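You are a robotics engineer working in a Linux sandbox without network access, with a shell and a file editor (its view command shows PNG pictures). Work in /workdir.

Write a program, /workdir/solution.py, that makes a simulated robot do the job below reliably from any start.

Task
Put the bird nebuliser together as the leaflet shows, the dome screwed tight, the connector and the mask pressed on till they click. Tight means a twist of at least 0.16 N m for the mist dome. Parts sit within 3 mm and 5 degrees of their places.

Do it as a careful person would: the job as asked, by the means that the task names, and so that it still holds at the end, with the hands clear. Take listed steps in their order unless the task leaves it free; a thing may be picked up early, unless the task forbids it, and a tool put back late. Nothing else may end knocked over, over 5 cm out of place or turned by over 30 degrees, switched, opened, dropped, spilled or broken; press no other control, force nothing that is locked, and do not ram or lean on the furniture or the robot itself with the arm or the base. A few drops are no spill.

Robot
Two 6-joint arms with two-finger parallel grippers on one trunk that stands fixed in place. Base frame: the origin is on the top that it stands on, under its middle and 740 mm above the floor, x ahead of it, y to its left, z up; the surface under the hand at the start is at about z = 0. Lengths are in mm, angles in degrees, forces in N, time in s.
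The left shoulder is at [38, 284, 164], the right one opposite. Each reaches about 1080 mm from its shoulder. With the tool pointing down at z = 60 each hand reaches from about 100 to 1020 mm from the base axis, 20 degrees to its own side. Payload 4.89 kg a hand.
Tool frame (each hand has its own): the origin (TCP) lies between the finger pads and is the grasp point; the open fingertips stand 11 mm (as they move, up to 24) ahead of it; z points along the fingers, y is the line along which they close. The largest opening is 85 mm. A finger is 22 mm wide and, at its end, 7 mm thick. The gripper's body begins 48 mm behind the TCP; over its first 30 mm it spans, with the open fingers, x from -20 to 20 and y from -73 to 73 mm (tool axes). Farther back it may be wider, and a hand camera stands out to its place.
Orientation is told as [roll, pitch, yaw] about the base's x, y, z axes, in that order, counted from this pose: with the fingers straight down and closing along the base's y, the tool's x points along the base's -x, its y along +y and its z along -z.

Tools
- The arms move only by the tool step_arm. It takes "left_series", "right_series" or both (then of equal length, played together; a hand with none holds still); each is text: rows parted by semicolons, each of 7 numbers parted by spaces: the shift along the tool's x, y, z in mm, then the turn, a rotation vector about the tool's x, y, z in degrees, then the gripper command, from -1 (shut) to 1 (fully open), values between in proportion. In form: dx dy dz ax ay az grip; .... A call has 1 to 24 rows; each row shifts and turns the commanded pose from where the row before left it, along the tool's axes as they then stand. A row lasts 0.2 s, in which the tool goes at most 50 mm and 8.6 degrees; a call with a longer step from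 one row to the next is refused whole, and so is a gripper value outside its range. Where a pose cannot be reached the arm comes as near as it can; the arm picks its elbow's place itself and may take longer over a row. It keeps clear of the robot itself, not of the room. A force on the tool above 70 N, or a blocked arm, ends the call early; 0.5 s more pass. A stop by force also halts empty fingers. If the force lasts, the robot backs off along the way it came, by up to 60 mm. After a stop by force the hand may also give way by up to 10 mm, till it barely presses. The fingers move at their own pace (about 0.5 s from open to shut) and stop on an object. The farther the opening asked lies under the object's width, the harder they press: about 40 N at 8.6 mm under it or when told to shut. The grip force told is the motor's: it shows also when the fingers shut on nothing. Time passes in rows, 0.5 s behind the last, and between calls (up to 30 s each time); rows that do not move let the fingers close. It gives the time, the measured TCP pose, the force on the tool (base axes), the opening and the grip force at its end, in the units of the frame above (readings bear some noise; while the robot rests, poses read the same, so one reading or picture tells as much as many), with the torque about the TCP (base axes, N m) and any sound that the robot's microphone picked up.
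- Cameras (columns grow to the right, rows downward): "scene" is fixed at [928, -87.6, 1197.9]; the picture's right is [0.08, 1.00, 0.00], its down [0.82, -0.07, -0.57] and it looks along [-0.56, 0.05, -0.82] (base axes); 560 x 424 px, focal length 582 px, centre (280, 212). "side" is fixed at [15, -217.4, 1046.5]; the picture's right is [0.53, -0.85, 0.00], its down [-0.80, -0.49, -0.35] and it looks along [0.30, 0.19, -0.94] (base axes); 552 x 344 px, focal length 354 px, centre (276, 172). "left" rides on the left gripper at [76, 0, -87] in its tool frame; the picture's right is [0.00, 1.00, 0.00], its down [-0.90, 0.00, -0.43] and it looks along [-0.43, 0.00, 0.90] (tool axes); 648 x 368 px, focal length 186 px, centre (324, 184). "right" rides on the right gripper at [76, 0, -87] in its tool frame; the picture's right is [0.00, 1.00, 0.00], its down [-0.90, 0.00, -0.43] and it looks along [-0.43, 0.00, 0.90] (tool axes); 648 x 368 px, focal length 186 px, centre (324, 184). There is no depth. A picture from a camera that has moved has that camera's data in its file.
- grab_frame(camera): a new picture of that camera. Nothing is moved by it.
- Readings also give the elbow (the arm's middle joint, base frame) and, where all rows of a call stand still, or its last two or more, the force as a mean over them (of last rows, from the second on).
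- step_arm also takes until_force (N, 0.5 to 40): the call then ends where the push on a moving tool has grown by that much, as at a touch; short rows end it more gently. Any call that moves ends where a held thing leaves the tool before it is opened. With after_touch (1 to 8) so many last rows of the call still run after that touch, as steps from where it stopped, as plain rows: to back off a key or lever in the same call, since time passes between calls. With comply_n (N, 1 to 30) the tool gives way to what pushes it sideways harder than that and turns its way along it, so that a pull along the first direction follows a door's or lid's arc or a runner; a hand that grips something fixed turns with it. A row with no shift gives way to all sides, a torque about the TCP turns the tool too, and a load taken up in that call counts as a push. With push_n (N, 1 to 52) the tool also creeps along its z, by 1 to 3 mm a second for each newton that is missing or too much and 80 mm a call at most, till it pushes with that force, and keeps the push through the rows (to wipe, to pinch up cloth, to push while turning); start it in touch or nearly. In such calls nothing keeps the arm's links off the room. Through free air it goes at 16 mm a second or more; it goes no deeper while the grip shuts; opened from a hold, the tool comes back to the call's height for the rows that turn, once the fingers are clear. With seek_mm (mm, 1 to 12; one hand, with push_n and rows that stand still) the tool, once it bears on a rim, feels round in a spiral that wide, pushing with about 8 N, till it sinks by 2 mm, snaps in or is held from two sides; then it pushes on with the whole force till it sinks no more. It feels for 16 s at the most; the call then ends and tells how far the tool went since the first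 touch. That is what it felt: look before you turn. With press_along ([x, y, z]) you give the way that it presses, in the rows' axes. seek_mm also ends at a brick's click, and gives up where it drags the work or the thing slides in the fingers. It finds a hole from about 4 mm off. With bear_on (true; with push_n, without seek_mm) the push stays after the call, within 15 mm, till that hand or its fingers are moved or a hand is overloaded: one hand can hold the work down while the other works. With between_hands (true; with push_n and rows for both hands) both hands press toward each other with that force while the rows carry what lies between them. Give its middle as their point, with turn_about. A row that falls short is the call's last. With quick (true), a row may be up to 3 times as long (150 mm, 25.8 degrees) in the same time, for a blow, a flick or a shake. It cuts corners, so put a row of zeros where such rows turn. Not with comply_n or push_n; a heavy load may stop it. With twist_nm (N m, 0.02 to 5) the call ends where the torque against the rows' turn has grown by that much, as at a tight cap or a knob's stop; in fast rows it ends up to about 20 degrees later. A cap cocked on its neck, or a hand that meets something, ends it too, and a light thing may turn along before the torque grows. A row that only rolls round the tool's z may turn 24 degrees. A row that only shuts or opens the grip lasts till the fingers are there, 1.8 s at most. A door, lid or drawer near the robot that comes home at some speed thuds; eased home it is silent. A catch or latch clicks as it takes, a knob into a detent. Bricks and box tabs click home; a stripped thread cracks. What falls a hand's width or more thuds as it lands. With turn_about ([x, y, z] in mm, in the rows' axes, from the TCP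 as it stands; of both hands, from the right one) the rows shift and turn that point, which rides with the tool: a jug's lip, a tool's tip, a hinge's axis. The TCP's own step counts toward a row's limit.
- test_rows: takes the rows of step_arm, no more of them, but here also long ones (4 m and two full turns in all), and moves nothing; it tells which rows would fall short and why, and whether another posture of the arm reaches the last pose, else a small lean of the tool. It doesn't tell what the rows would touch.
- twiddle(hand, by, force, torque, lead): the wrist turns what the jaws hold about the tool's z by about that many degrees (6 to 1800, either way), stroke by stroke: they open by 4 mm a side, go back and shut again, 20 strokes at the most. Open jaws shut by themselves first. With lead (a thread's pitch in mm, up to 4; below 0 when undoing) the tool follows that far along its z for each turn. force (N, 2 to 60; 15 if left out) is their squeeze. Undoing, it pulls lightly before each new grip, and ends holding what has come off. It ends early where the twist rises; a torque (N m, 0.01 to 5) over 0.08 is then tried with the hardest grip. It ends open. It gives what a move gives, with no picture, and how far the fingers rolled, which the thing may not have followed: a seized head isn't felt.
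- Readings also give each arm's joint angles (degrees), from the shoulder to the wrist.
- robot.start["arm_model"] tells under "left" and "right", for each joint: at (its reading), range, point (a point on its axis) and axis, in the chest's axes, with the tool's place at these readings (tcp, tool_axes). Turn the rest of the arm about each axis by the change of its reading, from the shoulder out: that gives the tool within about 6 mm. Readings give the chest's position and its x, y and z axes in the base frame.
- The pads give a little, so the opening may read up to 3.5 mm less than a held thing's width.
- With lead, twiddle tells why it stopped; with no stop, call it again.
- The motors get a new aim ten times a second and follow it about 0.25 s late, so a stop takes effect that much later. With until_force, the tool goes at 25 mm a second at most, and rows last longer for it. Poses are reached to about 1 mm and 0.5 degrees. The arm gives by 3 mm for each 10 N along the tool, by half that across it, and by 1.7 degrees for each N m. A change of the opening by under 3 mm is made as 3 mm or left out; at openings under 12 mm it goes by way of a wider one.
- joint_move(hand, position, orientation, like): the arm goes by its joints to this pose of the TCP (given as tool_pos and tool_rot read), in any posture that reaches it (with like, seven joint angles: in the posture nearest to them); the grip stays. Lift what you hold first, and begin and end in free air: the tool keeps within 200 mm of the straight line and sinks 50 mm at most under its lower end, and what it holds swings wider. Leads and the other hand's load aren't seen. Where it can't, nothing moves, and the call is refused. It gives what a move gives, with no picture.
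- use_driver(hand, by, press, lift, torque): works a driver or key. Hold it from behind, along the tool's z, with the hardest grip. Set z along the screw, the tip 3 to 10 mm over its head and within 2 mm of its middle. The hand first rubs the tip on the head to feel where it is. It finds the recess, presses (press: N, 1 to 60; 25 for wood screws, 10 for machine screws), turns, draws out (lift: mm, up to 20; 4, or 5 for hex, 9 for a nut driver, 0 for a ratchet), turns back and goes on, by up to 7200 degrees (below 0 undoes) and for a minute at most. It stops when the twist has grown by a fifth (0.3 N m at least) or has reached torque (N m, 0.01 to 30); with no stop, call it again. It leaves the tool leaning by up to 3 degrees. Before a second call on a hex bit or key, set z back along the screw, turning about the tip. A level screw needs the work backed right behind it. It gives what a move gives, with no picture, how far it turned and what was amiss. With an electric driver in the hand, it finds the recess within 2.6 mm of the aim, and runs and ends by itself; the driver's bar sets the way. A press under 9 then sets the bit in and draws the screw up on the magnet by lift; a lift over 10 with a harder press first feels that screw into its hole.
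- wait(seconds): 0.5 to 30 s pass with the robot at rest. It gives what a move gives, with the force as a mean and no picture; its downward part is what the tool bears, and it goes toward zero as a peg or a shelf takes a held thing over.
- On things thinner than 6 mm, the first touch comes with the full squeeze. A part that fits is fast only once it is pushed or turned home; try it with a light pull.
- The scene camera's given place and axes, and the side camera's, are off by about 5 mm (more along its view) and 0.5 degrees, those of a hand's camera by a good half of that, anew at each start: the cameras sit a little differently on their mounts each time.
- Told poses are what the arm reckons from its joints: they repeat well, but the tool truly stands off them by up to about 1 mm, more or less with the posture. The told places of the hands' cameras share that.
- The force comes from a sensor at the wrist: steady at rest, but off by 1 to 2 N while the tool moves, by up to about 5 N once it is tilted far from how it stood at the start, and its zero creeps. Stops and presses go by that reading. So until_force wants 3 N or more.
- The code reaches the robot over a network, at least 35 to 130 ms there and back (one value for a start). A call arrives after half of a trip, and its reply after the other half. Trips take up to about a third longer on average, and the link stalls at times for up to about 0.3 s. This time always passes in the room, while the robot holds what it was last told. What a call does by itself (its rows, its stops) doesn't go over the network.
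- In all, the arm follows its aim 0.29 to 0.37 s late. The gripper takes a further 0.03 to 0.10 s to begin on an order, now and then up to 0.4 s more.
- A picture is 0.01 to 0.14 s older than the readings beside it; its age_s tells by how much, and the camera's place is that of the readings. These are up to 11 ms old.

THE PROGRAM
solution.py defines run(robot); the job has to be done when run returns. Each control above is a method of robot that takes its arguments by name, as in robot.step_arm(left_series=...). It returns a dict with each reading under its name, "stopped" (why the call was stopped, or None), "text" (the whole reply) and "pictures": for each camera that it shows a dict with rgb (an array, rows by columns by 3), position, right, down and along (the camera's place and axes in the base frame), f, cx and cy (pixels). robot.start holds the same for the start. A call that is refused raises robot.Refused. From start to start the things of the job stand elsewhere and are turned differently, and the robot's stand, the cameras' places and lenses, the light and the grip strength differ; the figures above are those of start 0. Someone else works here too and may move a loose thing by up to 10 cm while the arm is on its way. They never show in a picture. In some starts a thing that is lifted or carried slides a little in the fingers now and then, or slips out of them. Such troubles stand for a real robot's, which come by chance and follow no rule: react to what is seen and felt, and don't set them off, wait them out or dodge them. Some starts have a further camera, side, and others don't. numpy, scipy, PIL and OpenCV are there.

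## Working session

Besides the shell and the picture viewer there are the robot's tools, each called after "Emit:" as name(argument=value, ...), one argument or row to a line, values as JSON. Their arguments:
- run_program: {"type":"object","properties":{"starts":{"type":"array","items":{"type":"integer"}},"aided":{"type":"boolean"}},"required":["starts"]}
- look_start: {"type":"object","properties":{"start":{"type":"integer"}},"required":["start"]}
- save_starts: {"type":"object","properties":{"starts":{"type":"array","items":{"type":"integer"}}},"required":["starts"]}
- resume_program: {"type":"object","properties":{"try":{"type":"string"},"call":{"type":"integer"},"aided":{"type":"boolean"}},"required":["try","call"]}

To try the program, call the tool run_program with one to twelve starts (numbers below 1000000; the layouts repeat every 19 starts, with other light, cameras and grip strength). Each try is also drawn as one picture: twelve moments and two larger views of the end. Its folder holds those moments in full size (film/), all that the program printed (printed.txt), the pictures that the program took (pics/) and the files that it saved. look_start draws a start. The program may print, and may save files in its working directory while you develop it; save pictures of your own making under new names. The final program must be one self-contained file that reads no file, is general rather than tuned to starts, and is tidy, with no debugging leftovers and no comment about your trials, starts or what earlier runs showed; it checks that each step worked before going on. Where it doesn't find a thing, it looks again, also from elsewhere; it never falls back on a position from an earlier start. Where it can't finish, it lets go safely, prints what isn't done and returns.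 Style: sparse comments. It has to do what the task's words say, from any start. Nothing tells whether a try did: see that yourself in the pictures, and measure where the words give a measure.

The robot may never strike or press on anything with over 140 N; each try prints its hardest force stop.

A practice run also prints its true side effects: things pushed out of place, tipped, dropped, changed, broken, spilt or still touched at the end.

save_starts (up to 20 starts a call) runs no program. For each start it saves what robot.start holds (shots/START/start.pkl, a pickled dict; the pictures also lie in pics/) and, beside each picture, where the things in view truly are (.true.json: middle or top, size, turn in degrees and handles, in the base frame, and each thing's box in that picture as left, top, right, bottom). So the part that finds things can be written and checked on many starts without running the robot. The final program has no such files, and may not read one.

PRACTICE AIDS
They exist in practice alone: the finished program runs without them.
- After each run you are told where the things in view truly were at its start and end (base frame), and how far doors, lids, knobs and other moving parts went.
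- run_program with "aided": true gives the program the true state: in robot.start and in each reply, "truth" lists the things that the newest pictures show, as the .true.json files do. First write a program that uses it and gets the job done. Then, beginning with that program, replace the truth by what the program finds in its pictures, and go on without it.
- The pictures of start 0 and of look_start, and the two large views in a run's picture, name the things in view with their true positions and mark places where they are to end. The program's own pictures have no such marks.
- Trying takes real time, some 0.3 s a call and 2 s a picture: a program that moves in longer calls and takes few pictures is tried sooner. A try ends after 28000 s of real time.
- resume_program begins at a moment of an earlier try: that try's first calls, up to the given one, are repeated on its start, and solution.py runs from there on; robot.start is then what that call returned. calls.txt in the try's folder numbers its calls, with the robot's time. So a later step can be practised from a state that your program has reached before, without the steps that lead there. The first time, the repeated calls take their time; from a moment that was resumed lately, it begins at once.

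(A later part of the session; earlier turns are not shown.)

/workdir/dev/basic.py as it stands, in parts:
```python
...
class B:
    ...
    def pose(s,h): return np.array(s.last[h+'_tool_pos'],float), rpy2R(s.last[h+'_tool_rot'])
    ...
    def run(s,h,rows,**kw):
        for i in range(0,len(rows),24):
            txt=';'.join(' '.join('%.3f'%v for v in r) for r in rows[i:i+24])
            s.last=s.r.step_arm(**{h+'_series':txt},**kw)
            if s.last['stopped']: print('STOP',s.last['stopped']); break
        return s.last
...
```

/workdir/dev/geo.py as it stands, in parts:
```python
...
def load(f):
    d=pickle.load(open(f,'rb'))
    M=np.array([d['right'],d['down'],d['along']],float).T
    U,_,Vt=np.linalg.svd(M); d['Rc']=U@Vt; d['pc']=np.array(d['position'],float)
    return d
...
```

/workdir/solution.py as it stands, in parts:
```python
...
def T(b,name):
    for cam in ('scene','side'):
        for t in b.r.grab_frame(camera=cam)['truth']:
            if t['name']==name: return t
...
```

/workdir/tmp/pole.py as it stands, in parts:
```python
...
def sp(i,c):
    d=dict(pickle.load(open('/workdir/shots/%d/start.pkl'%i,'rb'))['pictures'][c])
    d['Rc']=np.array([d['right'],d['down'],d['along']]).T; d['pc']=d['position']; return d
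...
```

View /workdir/tmp/a.png

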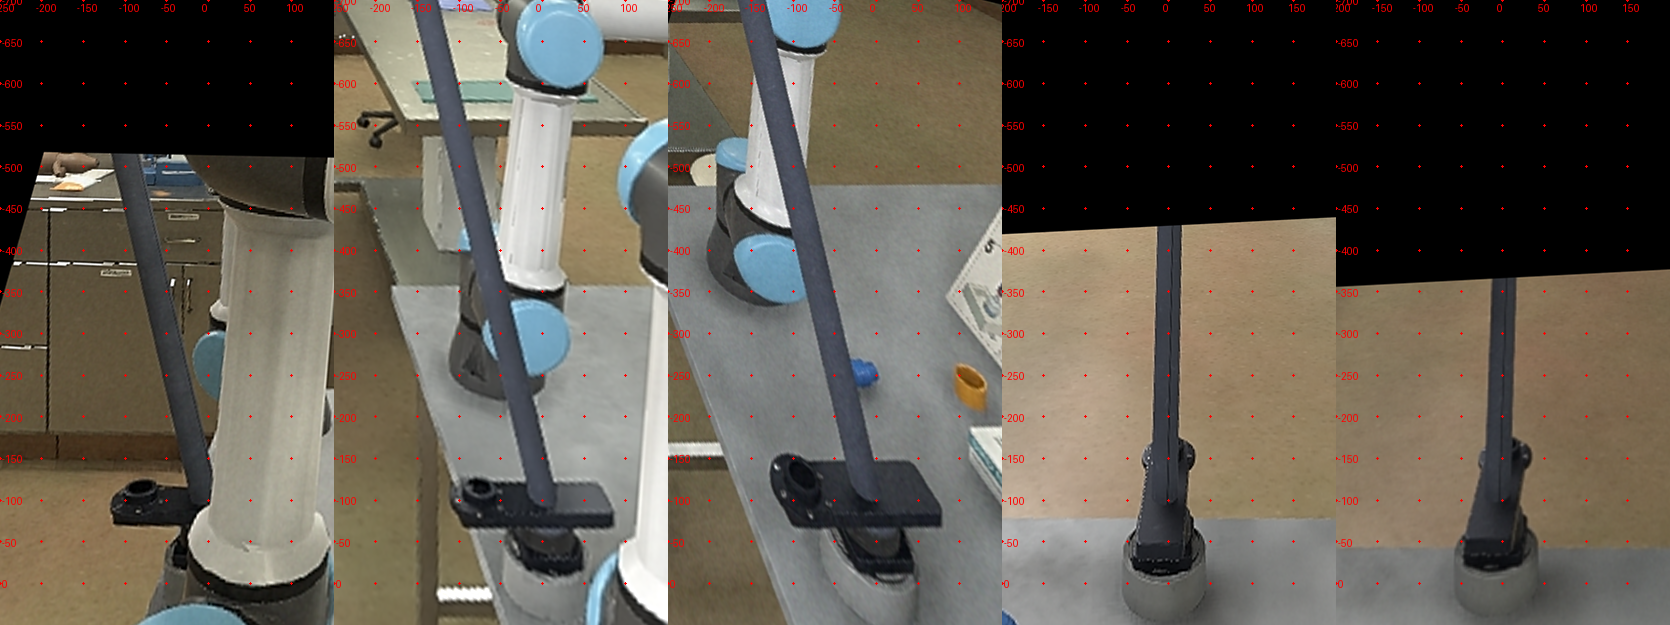

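```bash
cd /workdir; cat > dev/p1_base.py <<'EOF'
"""Assembles the bird nebuliser: cup, baffle, dome (screwed), connector and mask (clicked on)."""
import itertools
import math
from dataclasses import dataclass

import cv2
import numpy as np
from scipy import ndimage
from scipy.optimize import least_squares
from scipy.spatial.transform import Rotation

X, Y, Z = np.eye(3)
DOWN = np.diag([-1.0, 1.0, -1.0])
HANDS = ("left", "right")


class Trouble(Exception):
    """A step did not work; the caller may look again and retry."""


def unit(v):
    v = np.asarray(v, float)
    return v / np.maximum(np.linalg.norm(v, axis=-1, keepdims=True), 1e-9)


def spin(axis, degrees):
    return Rotation.from_rotvec(unit(axis) * math.radians(degrees)).as_matrix()


def angle(a, b):
    return math.degrees(math.acos(np.clip(unit(a) @ unit(b), -1, 1)))


def swing(a, b):
    """The least rotation that takes direction a to direction b."""
    axis = np.cross(a, b)
    if np.linalg.norm(axis) < 1e-9:
        axis = across(a)[0]
    return spin(axis, angle(a, b))


def across(axis):
    u = unit(np.cross(axis, Y if abs(axis[1]) < 0.9 else X))
    return u, np.cross(axis, u)


def heading(degrees):
    return np.array([math.cos(math.radians(degrees)), math.sin(math.radians(degrees)), 0.0])


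@dataclass
class Pose:
    p: np.ndarray
    R: np.ndarray

    def __matmul__(self, other):
        if isinstance(other, Pose):
            return Pose(self.p + self.R @ other.p, self.R @ other.R)
        return np.asarray(other) @ self.R.T + self.p

    def inv(self):
        return Pose(-self.R.T @ self.p, self.R.T)

    def shifted(self, by):
        return Pose(self.p + by, self.R)

    def turned(self, R, about):
        return Pose(about + R @ (self.p - about), R @ self.R)

    def toward(self, other, share):
        turn = Rotation.from_matrix(self.R.T @ other.R).as_rotvec()
        return Pose(self.p + share * (other.p - self.p),
                    self.R @ Rotation.from_rotvec(share * turn).as_matrix())

    @property
    def axis(self):
        return self.R[:, 2]


def upright(p, axis=Z):
    return Pose(np.array(p, float), swing(Z, axis))


def pointing_down(p, yaw=0.0, pitch=0.0):
    return Pose(np.array(p, float), spin(Z, yaw) @ spin(Y, pitch) @ DOWN)

EOF
cat > dev/p3_arm.py <<'EOF'

# ---------------------------------------------------------------- arms and clearance

class Arm:
    """Kinematics of one six-joint arm, elbow up; the left one mirrors the right."""
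    UPPER, FORE, OFFSET, WRIST, TOOL = 425.0, 392.0, 134.0, 100.0, 242.0

    def __init__(self, start, hand):
        model = start["arm_model"][hand]
        self.flip = np.array([1.0, -1.0 if hand == "left" else 1.0, 1.0])
        self.base = (np.array(start["chest position"]) + model["point"][0]) * self.flip
        limits = np.delete(np.array(model["range"]), 2, axis=0)
        self.low, self.high = limits[:, 0] + 3, limits[:, 1] - 3
        self.low[4], self.high[4] = 12, 168

    def joints(self, pose):
        x, z = pose.R[:, 0] * self.flip, pose.axis * self.flip
        c = pose.p * self.flip - self.TOOL * z - self.base
        radius = math.hypot(c[0], c[1])
        if radius < self.OFFSET + 20:
            return None
        q1 = math.atan2(c[1], c[0]) - math.asin(self.OFFSET / radius)
        out = heading(math.degrees(q1))
        side = np.cross(Z, out)
        q5 = math.acos(np.clip(z @ side, -1, 1))
        pitch = math.atan2(-z @ out, -z[2])
        r, h = c @ out - self.WRIST * math.cos(pitch), c[2] + self.WRIST * math.sin(pitch)
        bend = (r * r + h * h - self.UPPER ** 2 - self.FORE ** 2) / (2 * self.UPPER * self.FORE)
        if abs(bend) > 0.97:
            return None
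        q3 = math.acos(bend)
        q2 = math.atan2(r, h) - math.atan2(self.FORE * math.sin(q3), self.UPPER + self.FORE * bend)
        d = math.cos(pitch) * out - math.sin(pitch) * Z
        q6 = math.atan2(x @ np.cross(d, z), -x @ d)
        q = np.degrees([q1, q2, q3, q2 + q3 - pitch, q5, q6])
        return q if (q > self.low).all() and (q < self.high).all() else None

    def chain(self, qs):
        """Tool places, tool axes and the links as (end, end, radius) for rows of joint angles."""
        q1, q2, q3, q4, q5, q6 = np.radians(np.atleast_2d(qs)).T[:, :, None]
        out = np.cos(q1) * X + np.sin(q1) * Y
        side = np.cross(Z, out)
        elbow = self.base + self.UPPER * (np.sin(q2) * out + np.cos(q2) * Z)
        wrist = elbow + self.FORE * (np.sin(q2 + q3) * out + np.cos(q2 + q3) * Z)
        pitch = q2 + q3 - q4
        d = np.cos(pitch) * out - np.sin(pitch) * Z
        z = np.cos(q5) * side - np.sin(q5) * (np.sin(pitch) * out + np.cos(pitch) * Z)
        x = np.sin(q6) * np.cross(d, z) - np.cos(q6) * d
        knee = wrist + self.OFFSET * side
        centre = knee + self.WRIST * d
        base = self.base + 0 * out
        links = [(base * [1, 1, 0], base, 72), (base, base + 150 * side, 62),
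                 (base + 138 * side, elbow + 138 * side, 52), (elbow + 150 * side, elbow, 60),
                 (elbow + 7 * side, wrist + 7 * side, 43), (wrist - 10 * side, knee, 43),
                 (knee - 20 * d, centre, 42), (centre - 28 * z, centre + 100 * z, 41)]
        x, z = x * self.flip, z * self.flip
        return ((centre * self.flip + self.TOOL * z), np.stack([x, np.cross(z, x), z], axis=-1),
                [(a * self.flip, b * self.flip, r) for a, b, r in links])


def tip_reach(opening):
    """How far the fingertips stand ahead of the TCP."""
    return float(np.interp(opening, [0, 20, 40, 60, 75, 85], [24.4, 24.2, 22.6, 19.2, 15.0, 11.0]))


def hand_boxes(opening):
    tip, pad = tip_reach(opening), opening / 2
    boxes = [((-20, -32, -104), (20, 32, -48)), ((-54, -20, -120), (-28, 20, -83)),
             ((64, -22, -117), (100, 22, -83)), ((36, -10, -126), (66, 10, -104))]
    for s in (-1, 1):
        boxes += [((-11, s * pad, tip - 12), (11, s * (pad + 8), tip)),
                  ((-11, s * pad, tip - 38), (11, s * (pad + 14), tip - 8)),
                  ((-18, s * (pad + 2), tip - 56), (18, s * (pad + 32), tip - 39)),
                  ((-18, s * 30, -94), (18, s * max(66, pad + 28), tip - 62))]
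    return [(np.array(a, float), np.array(b, float)) for a, b in boxes]


def hand_points(opening):
    """Points over the gripper and its camera, in the tool's frame."""
    points = []
    for a, b in hand_boxes(opening):
        counts = np.ceil(abs(b - a) / 16).astype(int) + 1
        grid = np.array(list(np.ndindex(*counts)))
        rim = ((grid == 0) | (grid == counts - 1)).sum(1) >= 2
        points.append(a + (b - a) * grid[rim] / (counts - 1))
    points.append([38 * heading(a) - h * Z for a in range(0, 360, 30) for h in (104, 125)])
    return np.concatenate(points)


def rod(a, b, radius):
    a, b = np.array(a, float), np.array(b, float)

    def distance(points):
        v, d = points - a, b - a
        t = np.clip((v * d).sum(-1) / (d * d).sum(-1), 0, 1)
        return np.linalg.norm(v - t[..., None] * d, axis=-1) - radius
    return distance


def outside(excess):
    return np.linalg.norm(np.maximum(excess, 0), axis=-1) + np.minimum(excess.max(-1), 0)


def block(pose, low, high):
    back, low, high = pose.inv(), np.array(low), np.array(high)
    return lambda points: outside(abs(back @ points - (low + high) / 2) - (high - low) / 2)


def drum(pose, radius, low, high):
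    def distance(points):
        v = points - pose.p
        h = v @ pose.axis
        r = np.sqrt(np.maximum((v * v).sum(-1) - h * h, 0))
        return outside(np.stack([r - radius, abs(h - (low + high) / 2) - (high - low) / 2], -1))
    return distance


ORIGIN = upright([0, 0, 0])
MAST = [drum(ORIGIN, 50, 0, 85), block(ORIGIN, (-112, -31, 80), (77, 31, 104)),
        rod((0, 0, 100), (-225, 0, 1100), 20)]


def clearance(arm, qs, tool_points, solids, floor=0.0):
    """The least gap between the arm, at each of these joint angles, and anything else."""
    p, R, links = arm.chain(qs)
    points = np.einsum("nij,kj->nki", R, tool_points) + p[:, None]
    radii = np.zeros(len(tool_points))
    for a, b, r in links[5:] + links[2:5]:
        if r == links[2][2]:
            far = len(radii)
        share = np.linspace(0, 1, 2 + int(np.linalg.norm(b[0] - a[0]) / 35))[:, None]
        points = np.concatenate([points, a[:, None] + share * (b - a)[:, None]], axis=1)
        radii = np.append(radii, np.full(len(share), r))
    gap = (points[..., 2] - radii).min(1) - floor
    for solid in solids:
        gap = np.minimum(gap, (solid(points) - radii).min(1))
    for (a, b, r), n in zip(links[:5], (far, far, far, far, len(tool_points))):
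        gap = np.minimum(gap, (rod(a[:, None], b[:, None], r)(points[:, :n]) - radii[:n]).min(1))
    return gap

EOF
cat > tmp/t1.py <<'EOF'
exec(open('/workdir/dev/p1_base.py').read()+open('/workdir/dev/p3_arm.py').read())
import pickle,time
for i in (0,1,5,11,13):
    s=pickle.load(open('/workdir/shots/%d/start.pkl'%i,'rb'))
    for h in HANDS:
        a=Arm(s,h); q=np.delete(s[h+'_joint angles'],2); p,R,_=a.chain(q)
        P=Pose(np.array(s[h+'_tool_pos']),Rotation.from_euler('xyz',s[h+'_tool_rot'],degrees=True).as_matrix()@DOWN)
        print(a.base,np.round(p[0]-P.p,1),np.round(abs(R[0]-P.R).max(),3),np.round(a.joints(P)-q,2))
d=pickle.load(open('/workdir/runs/006_start0/mask_0.pkl','rb'))['state']; h='left'; a=Arm(s,h);q=np.delete(d[h+'_joint angles'],2); p,R,_=a.chain(q)
P=Pose(np.array(d[h+'_tool_pos']),Rotation.from_euler('xyz',d[h+'_tool_rot'],degrees=True).as_matrix()@DOWN)
print(np.round(p[0]-P.p,1),np.round(abs(R[0]-P.R).max(),3),np.round(a.joints(P)-q,2))
hp=hand_points(60);print(len(hp))
t=time.time(); print(clearance(a,np.tile(q,(60,1)),hp,MAST*5)[0],time.time()-t)
EOF
python3 tmp/t1.py
```

```text
[  59.9 -420.   164. ] [0.3 0.5 0.6] 0.002 [ 0.06  0.06 -0.   -0.04  0.    0.06]
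[  59.9 -420.   164. ] [-0.2  0.2  0.3] 0.0 [-0.03  0.01  0.04  0.05  0.   -0.03]
[  60.2 -420.3  164. ] [ 0.   0.7 -0.7] 0.002 [ 0.07 -0.08  0.02  0.06 -0.    0.07]
[  60.2 -419.7  164. ] [-0.4  0.3 -0. ] 0.002 [-0.04 -0.03  0.05  0.13  0.   -0.04]
[  59.9 -420.   164.1] [-0.3 -0.2 -0.2] 0.0 [-0.02  0.03 -0.06 -0.03  0.   -0.02]
[  59.9 -420.   164.1] [-0.1  0.4  0.3] 0.002 [-0.05  0.04 -0.02 -0.08  0.   -0.05]
[  60.  -420.   164.1] [-0.1  0.3  0.4] 0.002 [ 0.04  0.01  0.05  0.06  0.   -0.06]
[  60.  -420.   164.1] [-0.2  0.3  0.3] 0.0 [-0.04 -0.01  0.06  0.05  0.   -0.04]
[  60.1 -420.1  164.2] [-0.1  0.1  0.8] 0.001 [ 0.    0.08  0.   -0.02  0.    0.  ]
[  60.1 -419.9  164.2] [0.1 0.2 0.1] 0.001 [-0.06 -0.    0.02  0.01 -0.04 -0.06]
[-0.   0.2  0.3] 0.001 [ 0.06  0.05 -0.03  0.01  0.09  0.04]
320
112.19999999999999 0.03377103805541992
```

```bash
cd /workdir; cat > dev/p4_rig.py <<'EOF'

# ---------------------------------------------------------------- moving

class Rig:
    """The robot's controls in base-frame poses, with paths kept clear of the known solids."""

    def __init__(self, robot, room):
        self.robot, self.room, self.state = robot, room, robot.start
        self.arms = {hand: Arm(robot.start, hand) for hand in HANDS}
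        self.asked = {hand: 85.0 for hand in HANDS}
        self.load = {hand: np.zeros((0, 3)) for hand in HANDS}
        self.heard = ""

    def call(self, control, **arguments):
        try:
            self.state = getattr(self.robot, control)(**arguments)
        except self.robot.Refused as refusal:
            raise Trouble(f"{control} was refused: {refusal}")
        self.heard += self.state["text"].lower()
        return self.state

    def pose(self, hand):
        turn = Rotation.from_euler("xyz", self.state[hand + "_tool_rot"], degrees=True)
        return Pose(np.array(self.state[hand + "_tool_pos"], float), turn.as_matrix() @ DOWN)

    def joints(self, hand):
        q = self.arms[hand].joints(self.pose(hand))
        return np.delete(self.state[hand + "_joint angles"], 2) if q is None else q

    def opening(self, hand):
        return self.state[hand + "_grip_width"]

    def points(self, hand):
        return np.concatenate([hand_points(self.opening(hand)), self.load[hand]])

    def rest_of_robot(self, hand):
        other = HANDS[hand == "left"]
        tool = self.pose(other)
        links = self.arms[other].chain(self.joints(other))[2]
        return (MAST + [rod(a[0], b[0], r + 10) for a, b, r in links]
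                + [block(tool, (-60, -80, -130), (105, 80, 40))])

    def rows(self, hand, poses):
        rows, at = [], self.pose(hand)
        for pose in poses:
            step = at.inv() @ pose
            turn = Rotation.from_matrix(step.R).as_rotvec(degrees=True)
            rows.append([*step.p, *turn, self.asked[hand] / 42.5 - 1])
            at = pose
        return rows

    @staticmethod
    def series(hand, rows):
        return {hand + "_series": ";".join(" ".join(f"{v:.3f}" for v in row) for row in rows)}

    def play(self, hand, poses, **options):
        """Runs through the poses; tells why it stopped early, or None."""
        for first in range(0, len(poses), 24):
            rows = self.rows(hand, poses[first:first + 24])
            if self.call("step_arm", **self.series(hand, rows), **options)["stopped"]:
                return self.state["stopped"]
        return None

    def in_reach(self, hand, poses):
        sparse = poses[::-math.ceil(len(poses) / 24)][::-1]
        try:
            reply = self.robot.test_rows(**self.series(hand, self.rows(hand, sparse)))
        except self.robot.Refused:
            return False
        return "every row is in reach" in reply["text"]

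    def straight(self, hand, goal, step):
        at = self.pose(hand)
        turn = np.degrees(Rotation.from_matrix(at.R.T @ goal.R).magnitude())
        count = max(1, math.ceil(max(np.linalg.norm(goal.p - at.p) / step, turn / 6)))
        return [at.toward(goal, (i + 1) / count) for i in range(count)]

    def slide(self, hand, goal, step=25, **options):
        return self.play(hand, self.straight(hand, goal, step), **options)

    def hold_still(self, hand, rows=2, **options):
        return self.play(hand, [self.pose(hand)] * rows, **options)

    def set_fingers(self, hand, opening):
        self.asked[hand] = float(np.clip(opening, 0, 85))
        self.hold_still(hand, 1)
        return self.opening(hand)

    def sweep(self, hand, stations, step, turn):
        """Joint angles along straight joint-space legs, no two of them more than a step apart."""
        qs = []
        for a, b in zip(stations, stations[1:]):
            p, R, _ = self.arms[hand].chain(np.linspace(a, b, 13))
            turns = Rotation.from_matrix(R[:-1].transpose(0, 2, 1) @ R[1:]).magnitude()
            need = max(np.linalg.norm(np.diff(p, axis=0), axis=1).max() / step, np.degrees(turns.max()) / turn)
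            qs += list(np.linspace(a, b, max(1, math.ceil(12 * need)) + 1)[1:])
        return np.array(qs)

    def detours(self, hand, start, goal):
        """Lists of joint angles to pass through, the plainest first."""
        arm = self.arms[hand]
        a, b = (Pose(p[0], R[0]) for p, R, _ in map(arm.chain, (start, goal)))
        yield []
        top = max(a.p[2], b.p[2])
        for height in (top, top + 50, top + 110, top + 200, 400):
            vias = [arm.joints(end.shifted(max(height - end.p[2], 0) * Z)) for end in (a, b)]
            yield [q for q in vias if q is not None]
        random = np.random.default_rng(len(self.heard))
        for _ in range(150):
            vias = []
            for end, q in ((a, start), (b, goal)):
                back = random.uniform(0, 160) * unit(random.normal(0, 0.5, 3) + Z - end.axis)
                vias.append(arm.joints(end.shifted(back)))
            p, R, _ = arm.chain(start + random.uniform() * (goal - start))
            free = random.uniform([180, -300, 200], [450, 300, 480])
            if random.uniform() < 0.7:
                vias.insert(1, arm.joints(Pose(p[0] + random.uniform() * (free - p[0]), R[0])))
            yield [q for q in vias if q is not None]

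    def travel(self, hand, goal, margin=22):
        arm, start = self.arms[hand], self.joints(hand)
        end = arm.joints(goal)
        if end is None:
            raise Trouble("a pose is out of reach")
        points, solids = self.points(hand), self.rest_of_robot(hand) + self.room.solids()
        tight = clearance(arm, [start, end], points, solids)
        ends, refusals = arm.chain([start, end])[0], 0
        for vias in self.detours(hand, start, end):
            stations = [start, *vias, end]
            qs = self.sweep(hand, stations, 16, 7)
            away = np.linalg.norm(arm.chain(qs)[0][:, None] - ends, axis=-1)
            needed = np.minimum((tight - 3 + 0.1 * away).min(1), margin)
            if any((clearance(arm, qs[part], points, solids) < needed[part]).any()
                   for part in (slice(0, None, 5), slice(None))):
                continue
            step = 30 if len(self.load[hand]) else 45
            poses = [Pose(p, R) for p, R in zip(*arm.chain(self.sweep(hand, stations, step, 8))[:2])]
            if not self.in_reach(hand, poses):
                refusals += 1
                if refusals > 5:
                    break
                continue
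            stop = self.play(hand, poses)
            if stop or np.linalg.norm(self.pose(hand).p - goal.p) > 6:
                raise Trouble(f"the {hand} hand did not arrive ({stop})")
            return
        raise Trouble(f"no clear way for the {hand} hand")

EOF
cat > dev/exp.py <<'EOF'
import pickle,sys
for f in ('p1_base','p3_arm','p4_rig'): exec(open('/workdir/dev/%s.py'%f).read())
class Room:
    def __init__(s,truth,neck):
        s.t={t['name']:t for t in truth}; s.neck=np.array(neck); s.skip=set(); s.top=66
    def solids(s):
        out=[block(upright(s.neck*[1,1,0]),(-59,-54,0),(59,105,50)),drum(upright(s.neck*[1,1,0]),29,0,s.top)]
        for n,t in s.t.items():
            if n in s.skip: continue
            if n=='leaflet':
                P=Pose(np.array(t['centre'])*[1,1,0],spin(Z,t['yaw']+90))
                for k in range(5): out.append(block(P,(-97+k*24,-210,0),(97,210,53*(k+1))))
            else:
                c=np.array(t['centre']); ax=heading(t['yaw']) if t['tilt']>45 else Z
                out.append(drum(upright(c,ax),t['size'][0]/2,-t['size'][2]/2,t['size'][2]/2))
        return out
def snap(rig,cam,name):
    r=rig.robot.grab_frame(camera=cam); d=dict(r['pictures'][cam]); d['state']={k:v for k,v in rig.state.items() if k not in('pictures','text')}; d['truth']=r.get('truth')
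    pickle.dump(d,open(name+'.pkl','wb'))
    from PIL import Image
    Image.fromarray(d['rgb']).save(name+'.png'); return {t['name']:t for t in r.get('truth') or []}
def rep(rig,h,tag=''):
    s=rig.state; base=set(k for k in s if k.startswith(('left_','right_','chest'))or 'joints allow' in k)|{'time','text','pictures','truth','stopped'}
    print(tag,s[h+'_tool_pos'],s[h+'_tool_rot'],'F',s[h+'_ft_force'],s.get(h+'_mean force',''),'T',s[h+'_ft_torque'],'w',s[h+'_grip_width'],s[h+'_gripper_force'],(s['stopped'] or '')[:150],{k:s[k] for k in s if k not in base} or '')
def view_pose(target,dist,yaw,pitch):
    R=pointing_down([0,0,0],yaw,pitch).R
    return Pose(np.asarray(target,float)-R@(dist*np.array([-.431,0,.902])+[76,0,-87]),R)
NECK={'right':np.array([327.9,-39.7,50]),'left':np.array([328.0,-40.9,50])}
EOF
cat > solution.py <<'EOF'
import sys
sys.path.insert(0,'/workdir/dev')
from exp import *
def run(robot):
    room=Room(robot.start['truth'],NECK['right']); rig=Rig(robot,room)
    rig.travel('left',pointing_down([400,520,380]))
    h='right'; N=NECK[h]
    rig.travel(h,pointing_down([330,-100,200])); rep(rig,h)
    rig.call('wait',seconds=0.5); rep(rig,h,'wait')
    g=pointing_down([330,-100,200])
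    for i in range(3):
        rig.play(h,[g,g]); rep(rig,h,'fix')
    for d in (0.3,0.3,0.3,0.3,1,-1,-0.5,-0.5):
        rig.call('step_arm',right_series='0 %f 0 0 0 0 1'%d); rep(rig,h,'dy %s'%d)
    rig.call('wait',seconds=0.5); rep(rig,h,'wait')
    print(robot.test_rows(right_series='240 0 0 0 0 0 1;0 100 0 0 0 0 1;0 0 150 0 0 0 1')['text'])
    print(robot.test_rows(right_series='200 -200 0 0 0 0 1;0 0 180 0 0 0 1;0 0 0 0 0 170 1;0 0 0 0 0 100 1')['text'])
    for name,w,z,zin in (('medicine cup',38,43,52),('mist baffle',18,38,77)):
        t=snap(rig,h,'x')[name]; c=np.array(t['centre'])*[1,1,0]
        rig.set_fingers(h,w+25)
        rig.travel(h,pointing_down(c+[0,0,100]))
        t=snap(rig,h,'x')[name]; c=np.array(t['centre'])*[1,1,0]
        rig.travel(h,pointing_down(c+[0,0,100]))
        rig.slide(h,pointing_down(c+[0,0,z])); rep(rig,h,'at')
        rig.set_fingers(h,w-4); rep(rig,h,'grip'); room.skip.add(name)
        rig.slide(h,pointing_down(c+[0,0,160]))
        rig.travel(h,pointing_down(N*[1,1,0]+[0,0,160])); print(snap(rig,h,name[-3:]+'_over')[name]); rep(rig,h)
        for off in (4,2.5,1.5,0):
            rig.slide(h,pointing_down(N*[1,1,0]+[off,0,zin+z+22])); rep(rig,h,'above')
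            rig.slide(h,pointing_down(N*[1,1,0]+[off,0,zin+z-25]),step=4,until_force=4); rep(rig,h,'down %s'%off)
            print('   ',snap(rig,h,name[-3:]+'_in')[name])
            if off: rig.slide(h,rig.pose(h).shifted(20*Z))
        rig.set_fingers(h,w+15); rep(rig,h,'open')
        rig.slide(h,pointing_down(N*[1,1,0]+[0,0,160])); print(snap(rig,h,name[-3:]+'_done')[name])
EOF
```

```text
(no output)
```

Emit:
run_program(
  starts=[0],
  aided=true,
)

```text
start 0: the program ran to its end; ended at 68 s after 81 calls; force stops 0; side effects: none; picture: runs/007_start0/film.png
truly, at the start (base frame, mm): medicine cup middle [428.0, 89.0, 16.0], turned 155.0 degrees; mist baffle middle [244.0, -172.0, 13.0], turned 22.0 degrees; mist dome middle [127.0, -14.0, 29.0], turned 129.0 degrees; ribbed connector middle [307.0, 281.0, 15.0], turned 25.0 degrees; beak mask middle [410.0, -330.0, 30.0], turned -117.0 degrees; leaflet middle [582.0, -63.0, 133.0], turned -91.0 degrees
truly, at the end (base frame, mm): medicine cup middle [325.0, -40.0, 73.0], turned 157.0 degrees; mist baffle middle [152.0, -131.0, 13.0], turned 21.0 degrees; mist dome middle [127.0, -14.0, 29.0], turned 129.0 degrees; ribbed connector middle [307.0, 281.0, 15.0], turned 25.0 degrees; beak mask middle [410.0, -330.0, 30.0], turned -117.0 degrees; leaflet middle [582.0, -63.0, 133.0], turned -91.0 degrees
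 on the tool changed by as much as was asked; the commanded pose now lies on the row's line, as far along as the tool got"}
    {'name': 'mist baffle', 'centre': [152.0, -131.0, 13.0], 'size': [38.0, 38.0, 25.0], 'yaw': 21.0, 'tilt': 0, 'foot_top_z': [0.0, 25.0]}
above [331.0, -38.9, 137.2] [0.2, -0.2, 0.0] F [0.4, 0.0, 0.9]  T [0.04, 0.07, -0.03] w 14.0 0.0  
down 2.5 [330.1, -39.7, 120.1] [-0.2, 0.3, 0.0] F [0.7, -0.1, 0.6]  T [0.01, 0.09, -0.02] w 14.0 0.1 stopped in row 6 (right hand): the force on the tool changed by as much as was asked; the commanded pose now lies on the row's line, as far along as t {'stopped in row 6 (right hand)': "the force on the tool changed by as much as was asked; the commanded pose now lies on the row's line, as far along as the tool got"}
    {'name': 'mist baffle', 'centre': [152.0, -131.0, 13.0], 'size': [38.0, 38.0, 25.0], 'yaw': 21.0, 'tilt': 0, 'foot_top_z': [0.0, 25.0]}
above [329.9, -39.5, 136.8] [0.2, -0.2, 0.0] F [-0.1, 0.2, 0.4]  T [-0.01, 0.02, -0.02] w 14.0 0.1  
down 1.5 [329.2, -39.7, 120.2] [0.2, -0.2, 0.0] F [0.7, 0.6, 0.8]  T [-0.09, 0.04, -0.03] w 14.0 0.2 stopped in row 6 (right hand): the force on the tool changed by as much as was asked; the commanded pose now lies on the row's line, as far along as t {'stopped in row 6 (right hand)': "the force on the tool changed by as much as was asked; the commanded pose now lies on the row's line, as far along as the tool got"}
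    {'name': 'mist baffle', 'centre': [152.0, -131.0, 13.0], 'size': [38.0, 38.0, 25.0], 'yaw': 21.0, 'tilt': 0, 'foot_top_z': [0.0, 25.0]}
above [328.1, -39.2, 136.7] [-0.1, 0.2, 0.0] F [-0.4, 0.2, 0.5]  T [0.01, -0.02, -0.01] w 14.0 0.1  
down 0 [328.3, -39.9, 119.5] [0.3, -0.3, 0.0] F [-0.3, 0.0, 1.0]  T [0.03, -0.01, -0.02] w 14.0 0.1 stopped in row 7 (right hand): the force on the tool changed by as much as was asked; the commanded pose now lies on the row's line, as far along as t {'stopped in row 7 (right hand)': "the force on the tool changed by as much as was asked; the commanded pose now lies on the row's line, as far along as the tool got"}
    {'name': 'mist baffle', 'centre': [152.0, -131.0, 13.0], 'size': [38.0, 38.0, 25.0], 'yaw': 21.0, 'tilt': 0, 'foot_top_z': [0.0, 25.0]}
open [328.3, -39.9, 119.5] [0.3, -0.3, 0.0] F [-0.2, 0.0, 0.9] [-0.29, -0.01, 0.83] T [0.02, -0.02, -0.03] w 33.2 0.1  
{'name': 'mist baffle', 'centre': [152.0, -131.0, 13.0], 'size': [38.0, 38.0, 25.0], 'yaw': 21.0, 'tilt': 0, 'foot_top_z': [0.0, 25.0]}
```

```bash
cd /workdir; sed -i "s/{k:s\[k\] for k in s if k not in base} or ''/{k:s[k] for k in s if k not in base and not k.startswith('stopped')} or ''/; s/\[:150\]/[:110]/" dev/exp.py; cut -c1-175 runs/007_start0/printed.txt | sed "s/'size.*'tilt/tilt/" | head -48
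```

```text
 [329.5, -99.9, 200.5] [-0.1, -0.1, 0.0] F [0.2, 0.5, 0.8]  T [-0.06, 0.02, -0.03] w 85.0 0.1  
wait [330.0, -100.1, 200.7] [0.0, 0.0, 0.0] F [0.4, 0.1, 0.6] [0.2, 0.28, 0.67] T [0.0, 0.05, -0.02] w 85.0 0.1  
fix [329.9, -100.1, 199.5] [0.0, 0.0, 0.0] F [0.4, 0.3, 0.8]  T [-0.03, 0.07, -0.04] w 85.0 0.0  
fix [329.9, -100.1, 199.5] [0.0, 0.0, 0.0] F [0.3, 0.0, 0.6]  T [0.01, 0.06, -0.02] w 85.0 0.0  
fix [330.1, -99.1, 200.6] [0.0, 0.0, 0.0] F [0.1, 0.2, 0.2]  T [-0.03, 0.04, -0.03] w 85.0 0.0  
dy 0.3 [330.1, -99.1, 200.6] [0.0, 0.0, 0.0] F [0.0, 0.2, 0.3]  T [-0.03, 0.03, -0.02] w 85.0 0.1  
dy 0.3 [330.1, -99.1, 200.6] [0.0, 0.0, 0.0] F [0.3, 0.1, 0.3]  T [-0.03, 0.06, -0.02] w 85.0 0.0  
dy 0.3 [330.1, -99.1, 200.6] [0.0, 0.0, 0.0] F [0.3, 0.3, 0.4]  T [-0.05, 0.07, -0.02] w 85.0 0.1  
dy 0.3 [330.2, -98.2, 200.4] [0.0, 0.0, 0.0] F [0.3, 0.0, 0.2]  T [0.01, 0.05, -0.02] w 85.0 0.0  
dy 1 [330.2, -97.1, 200.5] [0.0, 0.0, 0.0] F [0.0, 0.1, 0.6]  T [-0.03, 0.03, -0.03] w 85.0 0.0  
dy -1 [330.4, -98.3, 200.6] [0.0, 0.0, 0.0] F [0.0, 0.0, 0.6]  T [-0.01, 0.02, -0.02] w 85.0 0.0  
dy -0.5 [330.4, -98.3, 200.6] [0.0, 0.0, 0.0] F [0.0, 0.1, 0.6]  T [-0.02, 0.01, -0.03] w 85.0 0.1  
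dy -0.5 [330.2, -99.3, 200.4] [0.0, 0.0, 0.0] F [-0.1, 0.5, 0.7]  T [-0.06, -0.01, -0.04] w 85.0 0.1  
wait [330.2, -99.3, 200.3] [0.0, 0.0, 0.0] F [-0.1, 0.4, 0.6] [0.0, 0.26, 0.7] T [-0.05, 0.0, -0.03] w 85.0 0.0  
right hand would fall short: row 3 (row 3: the arm would meet the robot's body; short by 54.0 mm and 0.0 degrees; no clear posture reaches the last pose from here; it does wit
right hand would fall short: row 1, 2, 3, 4 (row 1: the arm would meet the robot's body; short by 21.0 mm and 0.0 degrees; no clear posture reaches the last pose from here; it
at [428.3, 89.9, 42.2] [0.0, 0.0, 0.0] F [-0.1, 0.8, 1.0]  T [-0.09, 0.0, -0.02] w 63.3 0.1  
grip [428.2, 89.9, 42.3] [0.0, 0.0, 0.0] F [-0.3, 0.8, 1.2] [-0.2, 0.73, 1.12] T [-0.08, -0.03, -0.03] w 38.1 19.0  
{'name': 'medicine cup', 'centre': [328.0, -40.0, 133.0], tilt': 0, 'foot_top_z': [117.0, 149.0]}
 [328.4, -39.6, 159.9] [0.0, -0.1, 0.0] F [0.3, 0.2, 0.0]  T [-0.03, 0.05, -0.04] w 38.1 18.9  
above [331.7, -39.5, 116.3] [0.1, -0.1, 0.0] F [0.0, 1.0, 0.5]  T [-0.13, 0.02, -0.01] w 38.1 19.7  
down 4 [331.9, -39.0, 107.5] [0.1, -0.1, 0.0] F [-0.2, 0.9, 0.2]  T [-0.11, -0.03, -0.01] w 38.1 19.5 stopped in row 4 (right hand): the force on the tool changed by as much a
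    {'name': 'medicine cup', 'centre': [332.0, -39.0, 81.0], tilt': 4, 'foot_top_z': [64.0, 99.0]}
above [330.3, -40.2, 117.2] [0.1, -0.1, 0.0] F [0.5, 0.4, 0.5]  T [-0.05, 0.1, -0.02] w 38.1 19.0  
down 2.5 [330.6, -39.4, 105.8] [0.1, 0.4, 0.0] F [0.3, -0.1, -0.1]  T [0.02, 0.06, -0.04] w 38.1 18.0 stopped in row 5 (right hand): the force on the tool changed by as much a
    {'name': 'medicine cup', 'centre': [330.0, -39.0, 80.0], tilt': 7, 'foot_top_z': [61.0, 99.0]}
above [329.9, -40.4, 116.7] [0.0, -0.1, 0.0] F [0.4, 0.6, 0.6]  T [-0.08, 0.07, -0.02] w 38.1 18.2  
down 1.5 [329.9, -39.9, 104.9] [0.0, -0.1, 0.0] F [-0.3, 0.6, 0.6]  T [-0.05, 0.03, -0.02] w 38.1 19.1 stopped in row 5 (right hand): the force on the tool changed by as much 
    {'name': 'medicine cup', 'centre': [330.0, -40.0, 79.0], tilt': 11, 'foot_top_z': [59.0, 100.0]}
above [327.7, -39.7, 117.5] [-0.5, -0.1, 0.0] F [0.8, 0.6, 0.7]  T [-0.06, 0.12, -0.01] w 38.1 18.7  
down 0 [327.6, -39.7, 103.0] [-0.4, 0.0, 0.0] F [-0.3, 0.1, 1.0]  T [-0.01, 0.01, -0.01] w 38.1 19.0 stopped in row 5 (right hand): the force on the tool changed by as much as
    {'name': 'medicine cup', 'centre': [328.0, -40.0, 78.0], tilt': 12, 'foot_top_z': [57.0, 98.0]}
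open [327.6, -39.7, 103.0] [-0.4, 0.0, 0.0] F [0.1, 0.2, 0.8] [0.05, 0.17, 0.84] T [0.01, 0.03, -0.01] w 53.2 0.1  
{'name': 'medicine cup', 'centre': [325.0, -40.0, 74.0], tilt': 31, 'foot_top_z': [48.0, 101.0]}
at [243.7, -173.4, 38.7] [-0.1, 0.3, 0.0] F [0.6, 0.7, 1.0]  T [-0.08, 0.11, -0.04] w 43.0 0.0  
grip [243.7, -173.4, 38.8] [-0.1, 0.3, 0.0] F [0.3, 0.4, 0.9] [0.4, 0.48, 0.89] T [-0.04, 0.07, -0.03] w 14.0 0.1  
{'name': 'mist baffle', 'centre': [152.0, -131.0, 13.0], tilt': 0, 'foot_top_z': [0.0, 25.0]}
 [328.6, -38.6, 159.4] [-0.5, -0.1, 0.0] F [0.1, 0.1, -0.3]  T [0.01, 0.03, -0.03] w 14.0 0.0  
above [332.1, -40.2, 137.5] [0.3, 0.3, 0.0] F [0.4, 0.9, 0.7]  T [-0.12, 0.06, -0.01] w 14.0 0.2  
down 4 [332.0, -40.0, 120.5] [0.2, -0.2, 0.0] F [0.4, 0.1, 0.8]  T [-0.01, 0.05, -0.01] w 14.0 0.1 stopped in row 6 (right hand): the force on the tool changed by as much as w
    {'name': 'mist baffle', 'centre': [152.0, -131.0, 13.0], tilt': 0, 'foot_top_z': [0.0, 25.0]}
above [331.0, -38.9, 137.2] [0.2, -0.2, 0.0] F [0.4, 0.0, 0.9]  T [0.04, 0.07, -0.03] w 14.0 0.0  
down 2.5 [330.1, -39.7, 120.1] [-0.2, 0.3, 0.0] F [0.7, -0.1, 0.6]  T [0.01, 0.09, -0.02] w 14.0 0.1 stopped in row 6 (right hand): the force on the tool changed by as much as
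    {'name': 'mist baffle', 'centre': [152.0, -131.0, 13.0], tilt': 0, 'foot_top_z': [0.0, 25.0]}
above [329.9, -39.5, 136.8] [0.2, -0.2, 0.0] F [-0.1, 0.2, 0.4]  T [-0.01, 0.02, -0.02] w 14.0 0.1  
down 1.5 [329.2, -39.7, 120.2] [0.2, -0.2, 0.0] F [0.7, 0.6, 0.8]  T [-0.09, 0.04, -0.03] w 14.0 0.2 stopped in row 6 (right hand): the force on the tool changed by as much as
    {'name': 'mist baffle', 'centre': [152.0, -131.0, 13.0], tilt': 0, 'foot_top_z': [0.0, 25.0]}
above [328.1, -39.2, 136.7] [-0.1, 0.2, 0.0] F [-0.4, 0.2, 0.5]  T [0.01, -0.02, -0.01] w 14.0 0.1  
```

```bash
cd /workdir; cat > solution.py <<'EOF'
import sys
sys.path.insert(0,'/workdir/dev')
from exp import *
def run(robot):
    room=Room(robot.start['truth'],NECK['right']); rig=Rig(robot,room)
    h='right'
    cmd=rig.pose(h)
    def go(poses,**kw):
        nonlocal cmd
        rows=[]
        for p in poses:
            s=cmd.inv()@p; rows.append([*s.p,*Rotation.from_matrix(s.R).as_rotvec(degrees=True),1]); cmd=p
        rig.call('step_arm',**rig.series(h,rows),**kw)
    def err():
        m=rig.pose(h); return np.round(m.p-cmd.p,1),np.round(Rotation.from_matrix(m.R@cmd.R.T).as_rotvec(degrees=True),1)
    g=pointing_down([330,-100,200]); a=cmd
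    go([a.toward(g,(i+1)/10) for i in range(10)]); print(err())
    rig.call('wait',seconds=0.5); print(err())
    rng=np.random.default_rng(0)
    print('random')
    for i in range(10):
        go([g.shifted(rng.uniform(-10,10,3))]); e=err(); rig.call('wait',seconds=0.5); print(np.round(cmd.p,1),*e,*err())
    for ax in (X,Y):
        print('sweep'); go([g.shifted(10*Z),g,g])
        out=[]
        for i in list(range(1,14))+list(range(12,-1,-1)):
            go([g.shifted(ax*0.2*i)]); out.append(np.round(rig.pose(h).p-g.p,1).tolist())
        print(out)
    print('down')
    for i in range(8):
        t=g.shifted(ax*0+rng.uniform(-2,2,3))
        go([t.shifted(12*Z),t.shifted(8*Z),t.shifted(4*Z),t,t,t]); e=err()
        go([t.shifted(-k*Z) for k in (2,4,6)],until_force=5);  print(np.round(cmd.p,1),*e,*err())
EOF
```

```text
(no output)
```

Emit:
run_program(
  starts=[0],
  aided=true,
)

```text
start 0: the program ran to its end; ended at 93 s after 92 calls; force stops 0; side effects: none; picture: runs/008_start0/film.png
truly, at the start (base frame, mm): medicine cup middle [428.0, 89.0, 16.0], turned 155.0 degrees; mist baffle middle [244.0, -172.0, 13.0], turned 22.0 degrees; mist dome middle [127.0, -14.0, 29.0], turned 129.0 degrees; ribbed connector middle [307.0, 281.0, 15.0], turned 25.0 degrees; beak mask middle [410.0, -330.0, 30.0], turned -117.0 degrees; leaflet middle [582.0, -63.0, 133.0], turned -91.0 degrees
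truly, at the end (base frame, mm): medicine cup middle [428.0, 89.0, 16.0], turned 155.0 degrees; mist baffle middle [244.0, -172.0, 13.0], turned 22.0 degrees; mist dome middle [127.0, -14.0, 29.0], turned 129.0 degrees; ribbed connector middle [307.0, 281.0, 15.0], turned 25.0 degrees; beak mask middle [410.0, -330.0, 30.0], turned -117.0 degrees; leaflet middle [582.0, -63.0, 133.0], turned -91.0 degrees
(array([-0.1,  0.5,  0.4]), array([-0.1, -0.1, -0. ]))
(array([0.1, 0.2, 0.7]), array([0., 0., 0.]))
random
[ 332.7 -104.6  190.8] [-0.6  0.3  0.8] [0. 0. 0.] [-0.7  0.4  1. ] [0. 0. 0.]
[320.3 -93.7 208.3] [-0.5 -0.5  0.4] [ 0.  -0.1  0. ] [-0.1 -0.4  0.4] [0. 0. 0.]
[332.1 -95.4 200.9] [-0.2  0.3  0.6] [0. 0. 0.] [-0.   0.3  0.4] [0. 0. 0.]
[338.7 -93.7 190.1] [-0.3  0.2  0.5] [0. 0. 0.] [-0.3  0.2  0.3] [0. 0. 0.]
[ 337.1 -109.3  204.6] [-0.2  0.1  0.6] [0.1 0.  0. ] [-0.1  0.3  0.4] [0. 0. 0.]
[323.5 -92.7 200.8] [-0.2  0.1  0.9] [-0.1 -0.1 -0. ] [-0.2  0.   0.7] [0. 0. 0.]
[ 326.  -101.5  190.6] [-0.2 -0.2  0.4] [0.1 0.  0. ] [-0.2 -0.2  0.1] [0. 0. 0.]
[322.5 -96.6 202.9] [0.  0.6 0.3] [ 0.  -0.1  0. ] [0.1 0.6 0.2] [0. 0. 0.]
[ 332.3 -102.3  209.9] [-0.   0.4  0.8] [0.1 0.  0. ] [-0.   0.2  0.6] [0. 0. 0.]
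[339.6 -96.3 203. ] [-0.1  0.4  0.4] [0. 0. 0.] [-0.2  0.3  0.5] [0. 0. 0.]
sweep
[[0.1, 0.6, 0.7], [0.1, 0.6, 0.6], [0.9, 0.3, 0.5], [0.9, 0.3, 0.5], [0.9, 0.3, 0.5], [0.8, 0.3, 0.5], [0.8, 0.3, 0.5], [1.9, 0.4, 0.5], [1.8, 0.4, 0.6], [1.8, 0.4, 0.6], [1.8, 0.4, 0.6], [1.8, 0.4, 0.6], [2.7, 0.3, 0.5], [2.6, 0.3, 0.5], [1.9, 0.5, 0.5], [1.9, 0.5, 0.5], [1.9, 0.5, 0.5], [1.9, 0.5, 0.5], [1.9, 0.5, 0.5], [0.6, 0.5, 0.5], [0.6, 0.5, 0.4], [0.6, 0.5, 0.4], [0.6, 0.5, 0.4], [0.6, 0.5, 0.4], [0.0, 0.6, 0.2], [-0.1, 0.6, 0.2]]
sweep
[[-0.2, 0.5, 0.5], [-0.2, 0.5, 0.5], [-0.2, 0.5, 0.5], [-0.2, 0.5, 0.5], [-0.1, 1.4, 0.6], [-0.1, 1.4, 0.7], [-0.1, 1.4, 0.7], [-0.1, 1.4, 0.7], [-0.1, 1.4, 0.7], [-0.1, 2.5, 0.7], [-0.1, 2.5, 0.8], [-0.1, 2.5, 0.7], [-0.1, 2.5, 0.7], [-0.1, 2.5, 0.7], [-0.1, 2.5, 0.7], [-0.1, 2.5, 0.7], [-0.1, 2.5, 0.7], [-0.3, 1.8, 0.6], [-0.3, 1.8, 0.5], [-0.3, 1.8, 0.5], [-0.3, 1.8, 0.5], [-0.3, 1.8, 0.5], [-0.5, 0.6, 0.7], [-0.5, 0.6, 0.7], [-0.5, 0.6, 0.7], [-0.5, 0.6, 0.7]]
down
[ 330.8 -100.4  192.5] [-0.4  0.   0.8] [0. 0. 0.] [-0.2  0.   0.3] [0. 0. 0.]
[330.9 -99.9 193.2] [-0.5  0.5 -0. ] [0. 0. 0.] [-0.3  0.4  0.5] [0. 0. 0.]
[329.9 -98.4 195.7] [-0.2  0.   0.3] [0. 0. 0.] [-0.3 -0.1  0.8] [0. 0. 0.]
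[329.4 -99.7 193.3] [0.1 0.2 0. ] [0. 0. 0.] [0.2 0.2 0.6] [0. 0. 0.]
[ 330.4 -100.6  193.6] [-0.2  0.   0.4] [0. 0. 0.] [-0.2  0.1  0.9] [0. 0. 0.]
[ 331.6 -101.1  194.5] [-0.5  0.5  0.3] [0. 0. 0.] [-0.6  0.8  0.9] [0. 0. 0.]
[328.3 -98.7 195.1] [-0.2  0.6  0.7] [0. 0. 0.] [-0.4  0.4  0.1] [0. 0. 0.]
[329.  -98.5 192.2] [-0.2  0.1  0.7] [0. 0. 0.] [ 0.1 -0.   0.7] [0. 0. 0.]
```

```bash
cd /workdir; cat $(ls -d runs/* | tail -1)/printed.txt | head -16
```

```text
(array([-0.1,  0.5,  0.4]), array([-0.1, -0.1, -0. ]))
(array([0.1, 0.2, 0.7]), array([0., 0., 0.]))
random
[ 332.7 -104.6  190.8] [-0.6  0.3  0.8] [0. 0. 0.] [-0.7  0.4  1. ] [0. 0. 0.]
[320.3 -93.7 208.3] [-0.5 -0.5  0.4] [ 0.  -0.1  0. ] [-0.1 -0.4  0.4] [0. 0. 0.]
[332.1 -95.4 200.9] [-0.2  0.3  0.6] [0. 0. 0.] [-0.   0.3  0.4] [0. 0. 0.]
[338.7 -93.7 190.1] [-0.3  0.2  0.5] [0. 0. 0.] [-0.3  0.2  0.3] [0. 0. 0.]
[ 337.1 -109.3  204.6] [-0.2  0.1  0.6] [0.1 0.  0. ] [-0.1  0.3  0.4] [0. 0. 0.]
[323.5 -92.7 200.8] [-0.2  0.1  0.9] [-0.1 -0.1 -0. ] [-0.2  0.   0.7] [0. 0. 0.]
[ 326.  -101.5  190.6] [-0.2 -0.2  0.4] [0.1 0.  0. ] [-0.2 -0.2  0.1] [0. 0. 0.]
[322.5 -96.6 202.9] [0.  0.6 0.3] [ 0.  -0.1  0. ] [0.1 0.6 0.2] [0. 0. 0.]
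[ 332.3 -102.3  209.9] [-0.   0.4  0.8] [0.1 0.  0. ] [-0.   0.2  0.6] [0. 0. 0.]
[339.6 -96.3 203. ] [-0.1  0.4  0.4] [0. 0. 0.] [-0.2  0.3  0.5] [0. 0. 0.]
sweep
[[0.1, 0.6, 0.7], [0.1, 0.6, 0.6], [0.9, 0.3, 0.5], [0.9, 0.3, 0.5], [0.9, 0.3, 0.5], [0.8, 0.3, 0.5], [0.8, 0.3, 0.5], [1.9, 0.4, 0.5], [1.8, 0.4, 0.6], [1.8, 0.4, 0.6], [1.8, 0.4, 0.6], [1.8, 0.4, 0.6], [2.7, 0.3, 0.5], [2.6, 0.3, 0.5], [1.9, 0.5, 0.5], [1.9, 0.5, 0.5], [1.9, 0.5, 0.5], [1.9, 0.5, 0.5], [1.9, 0.5, 0.5], [0.6, 0.5, 0.5], [0.6, 0.5, 0.4], [0.6, 0.5, 0.4], [0.6, 0.5, 0.4], [0.6, 0.5, 0.4], [0.0, 0.6, 0.2], [-0.1, 0.6, 0.2]]
sweep
```

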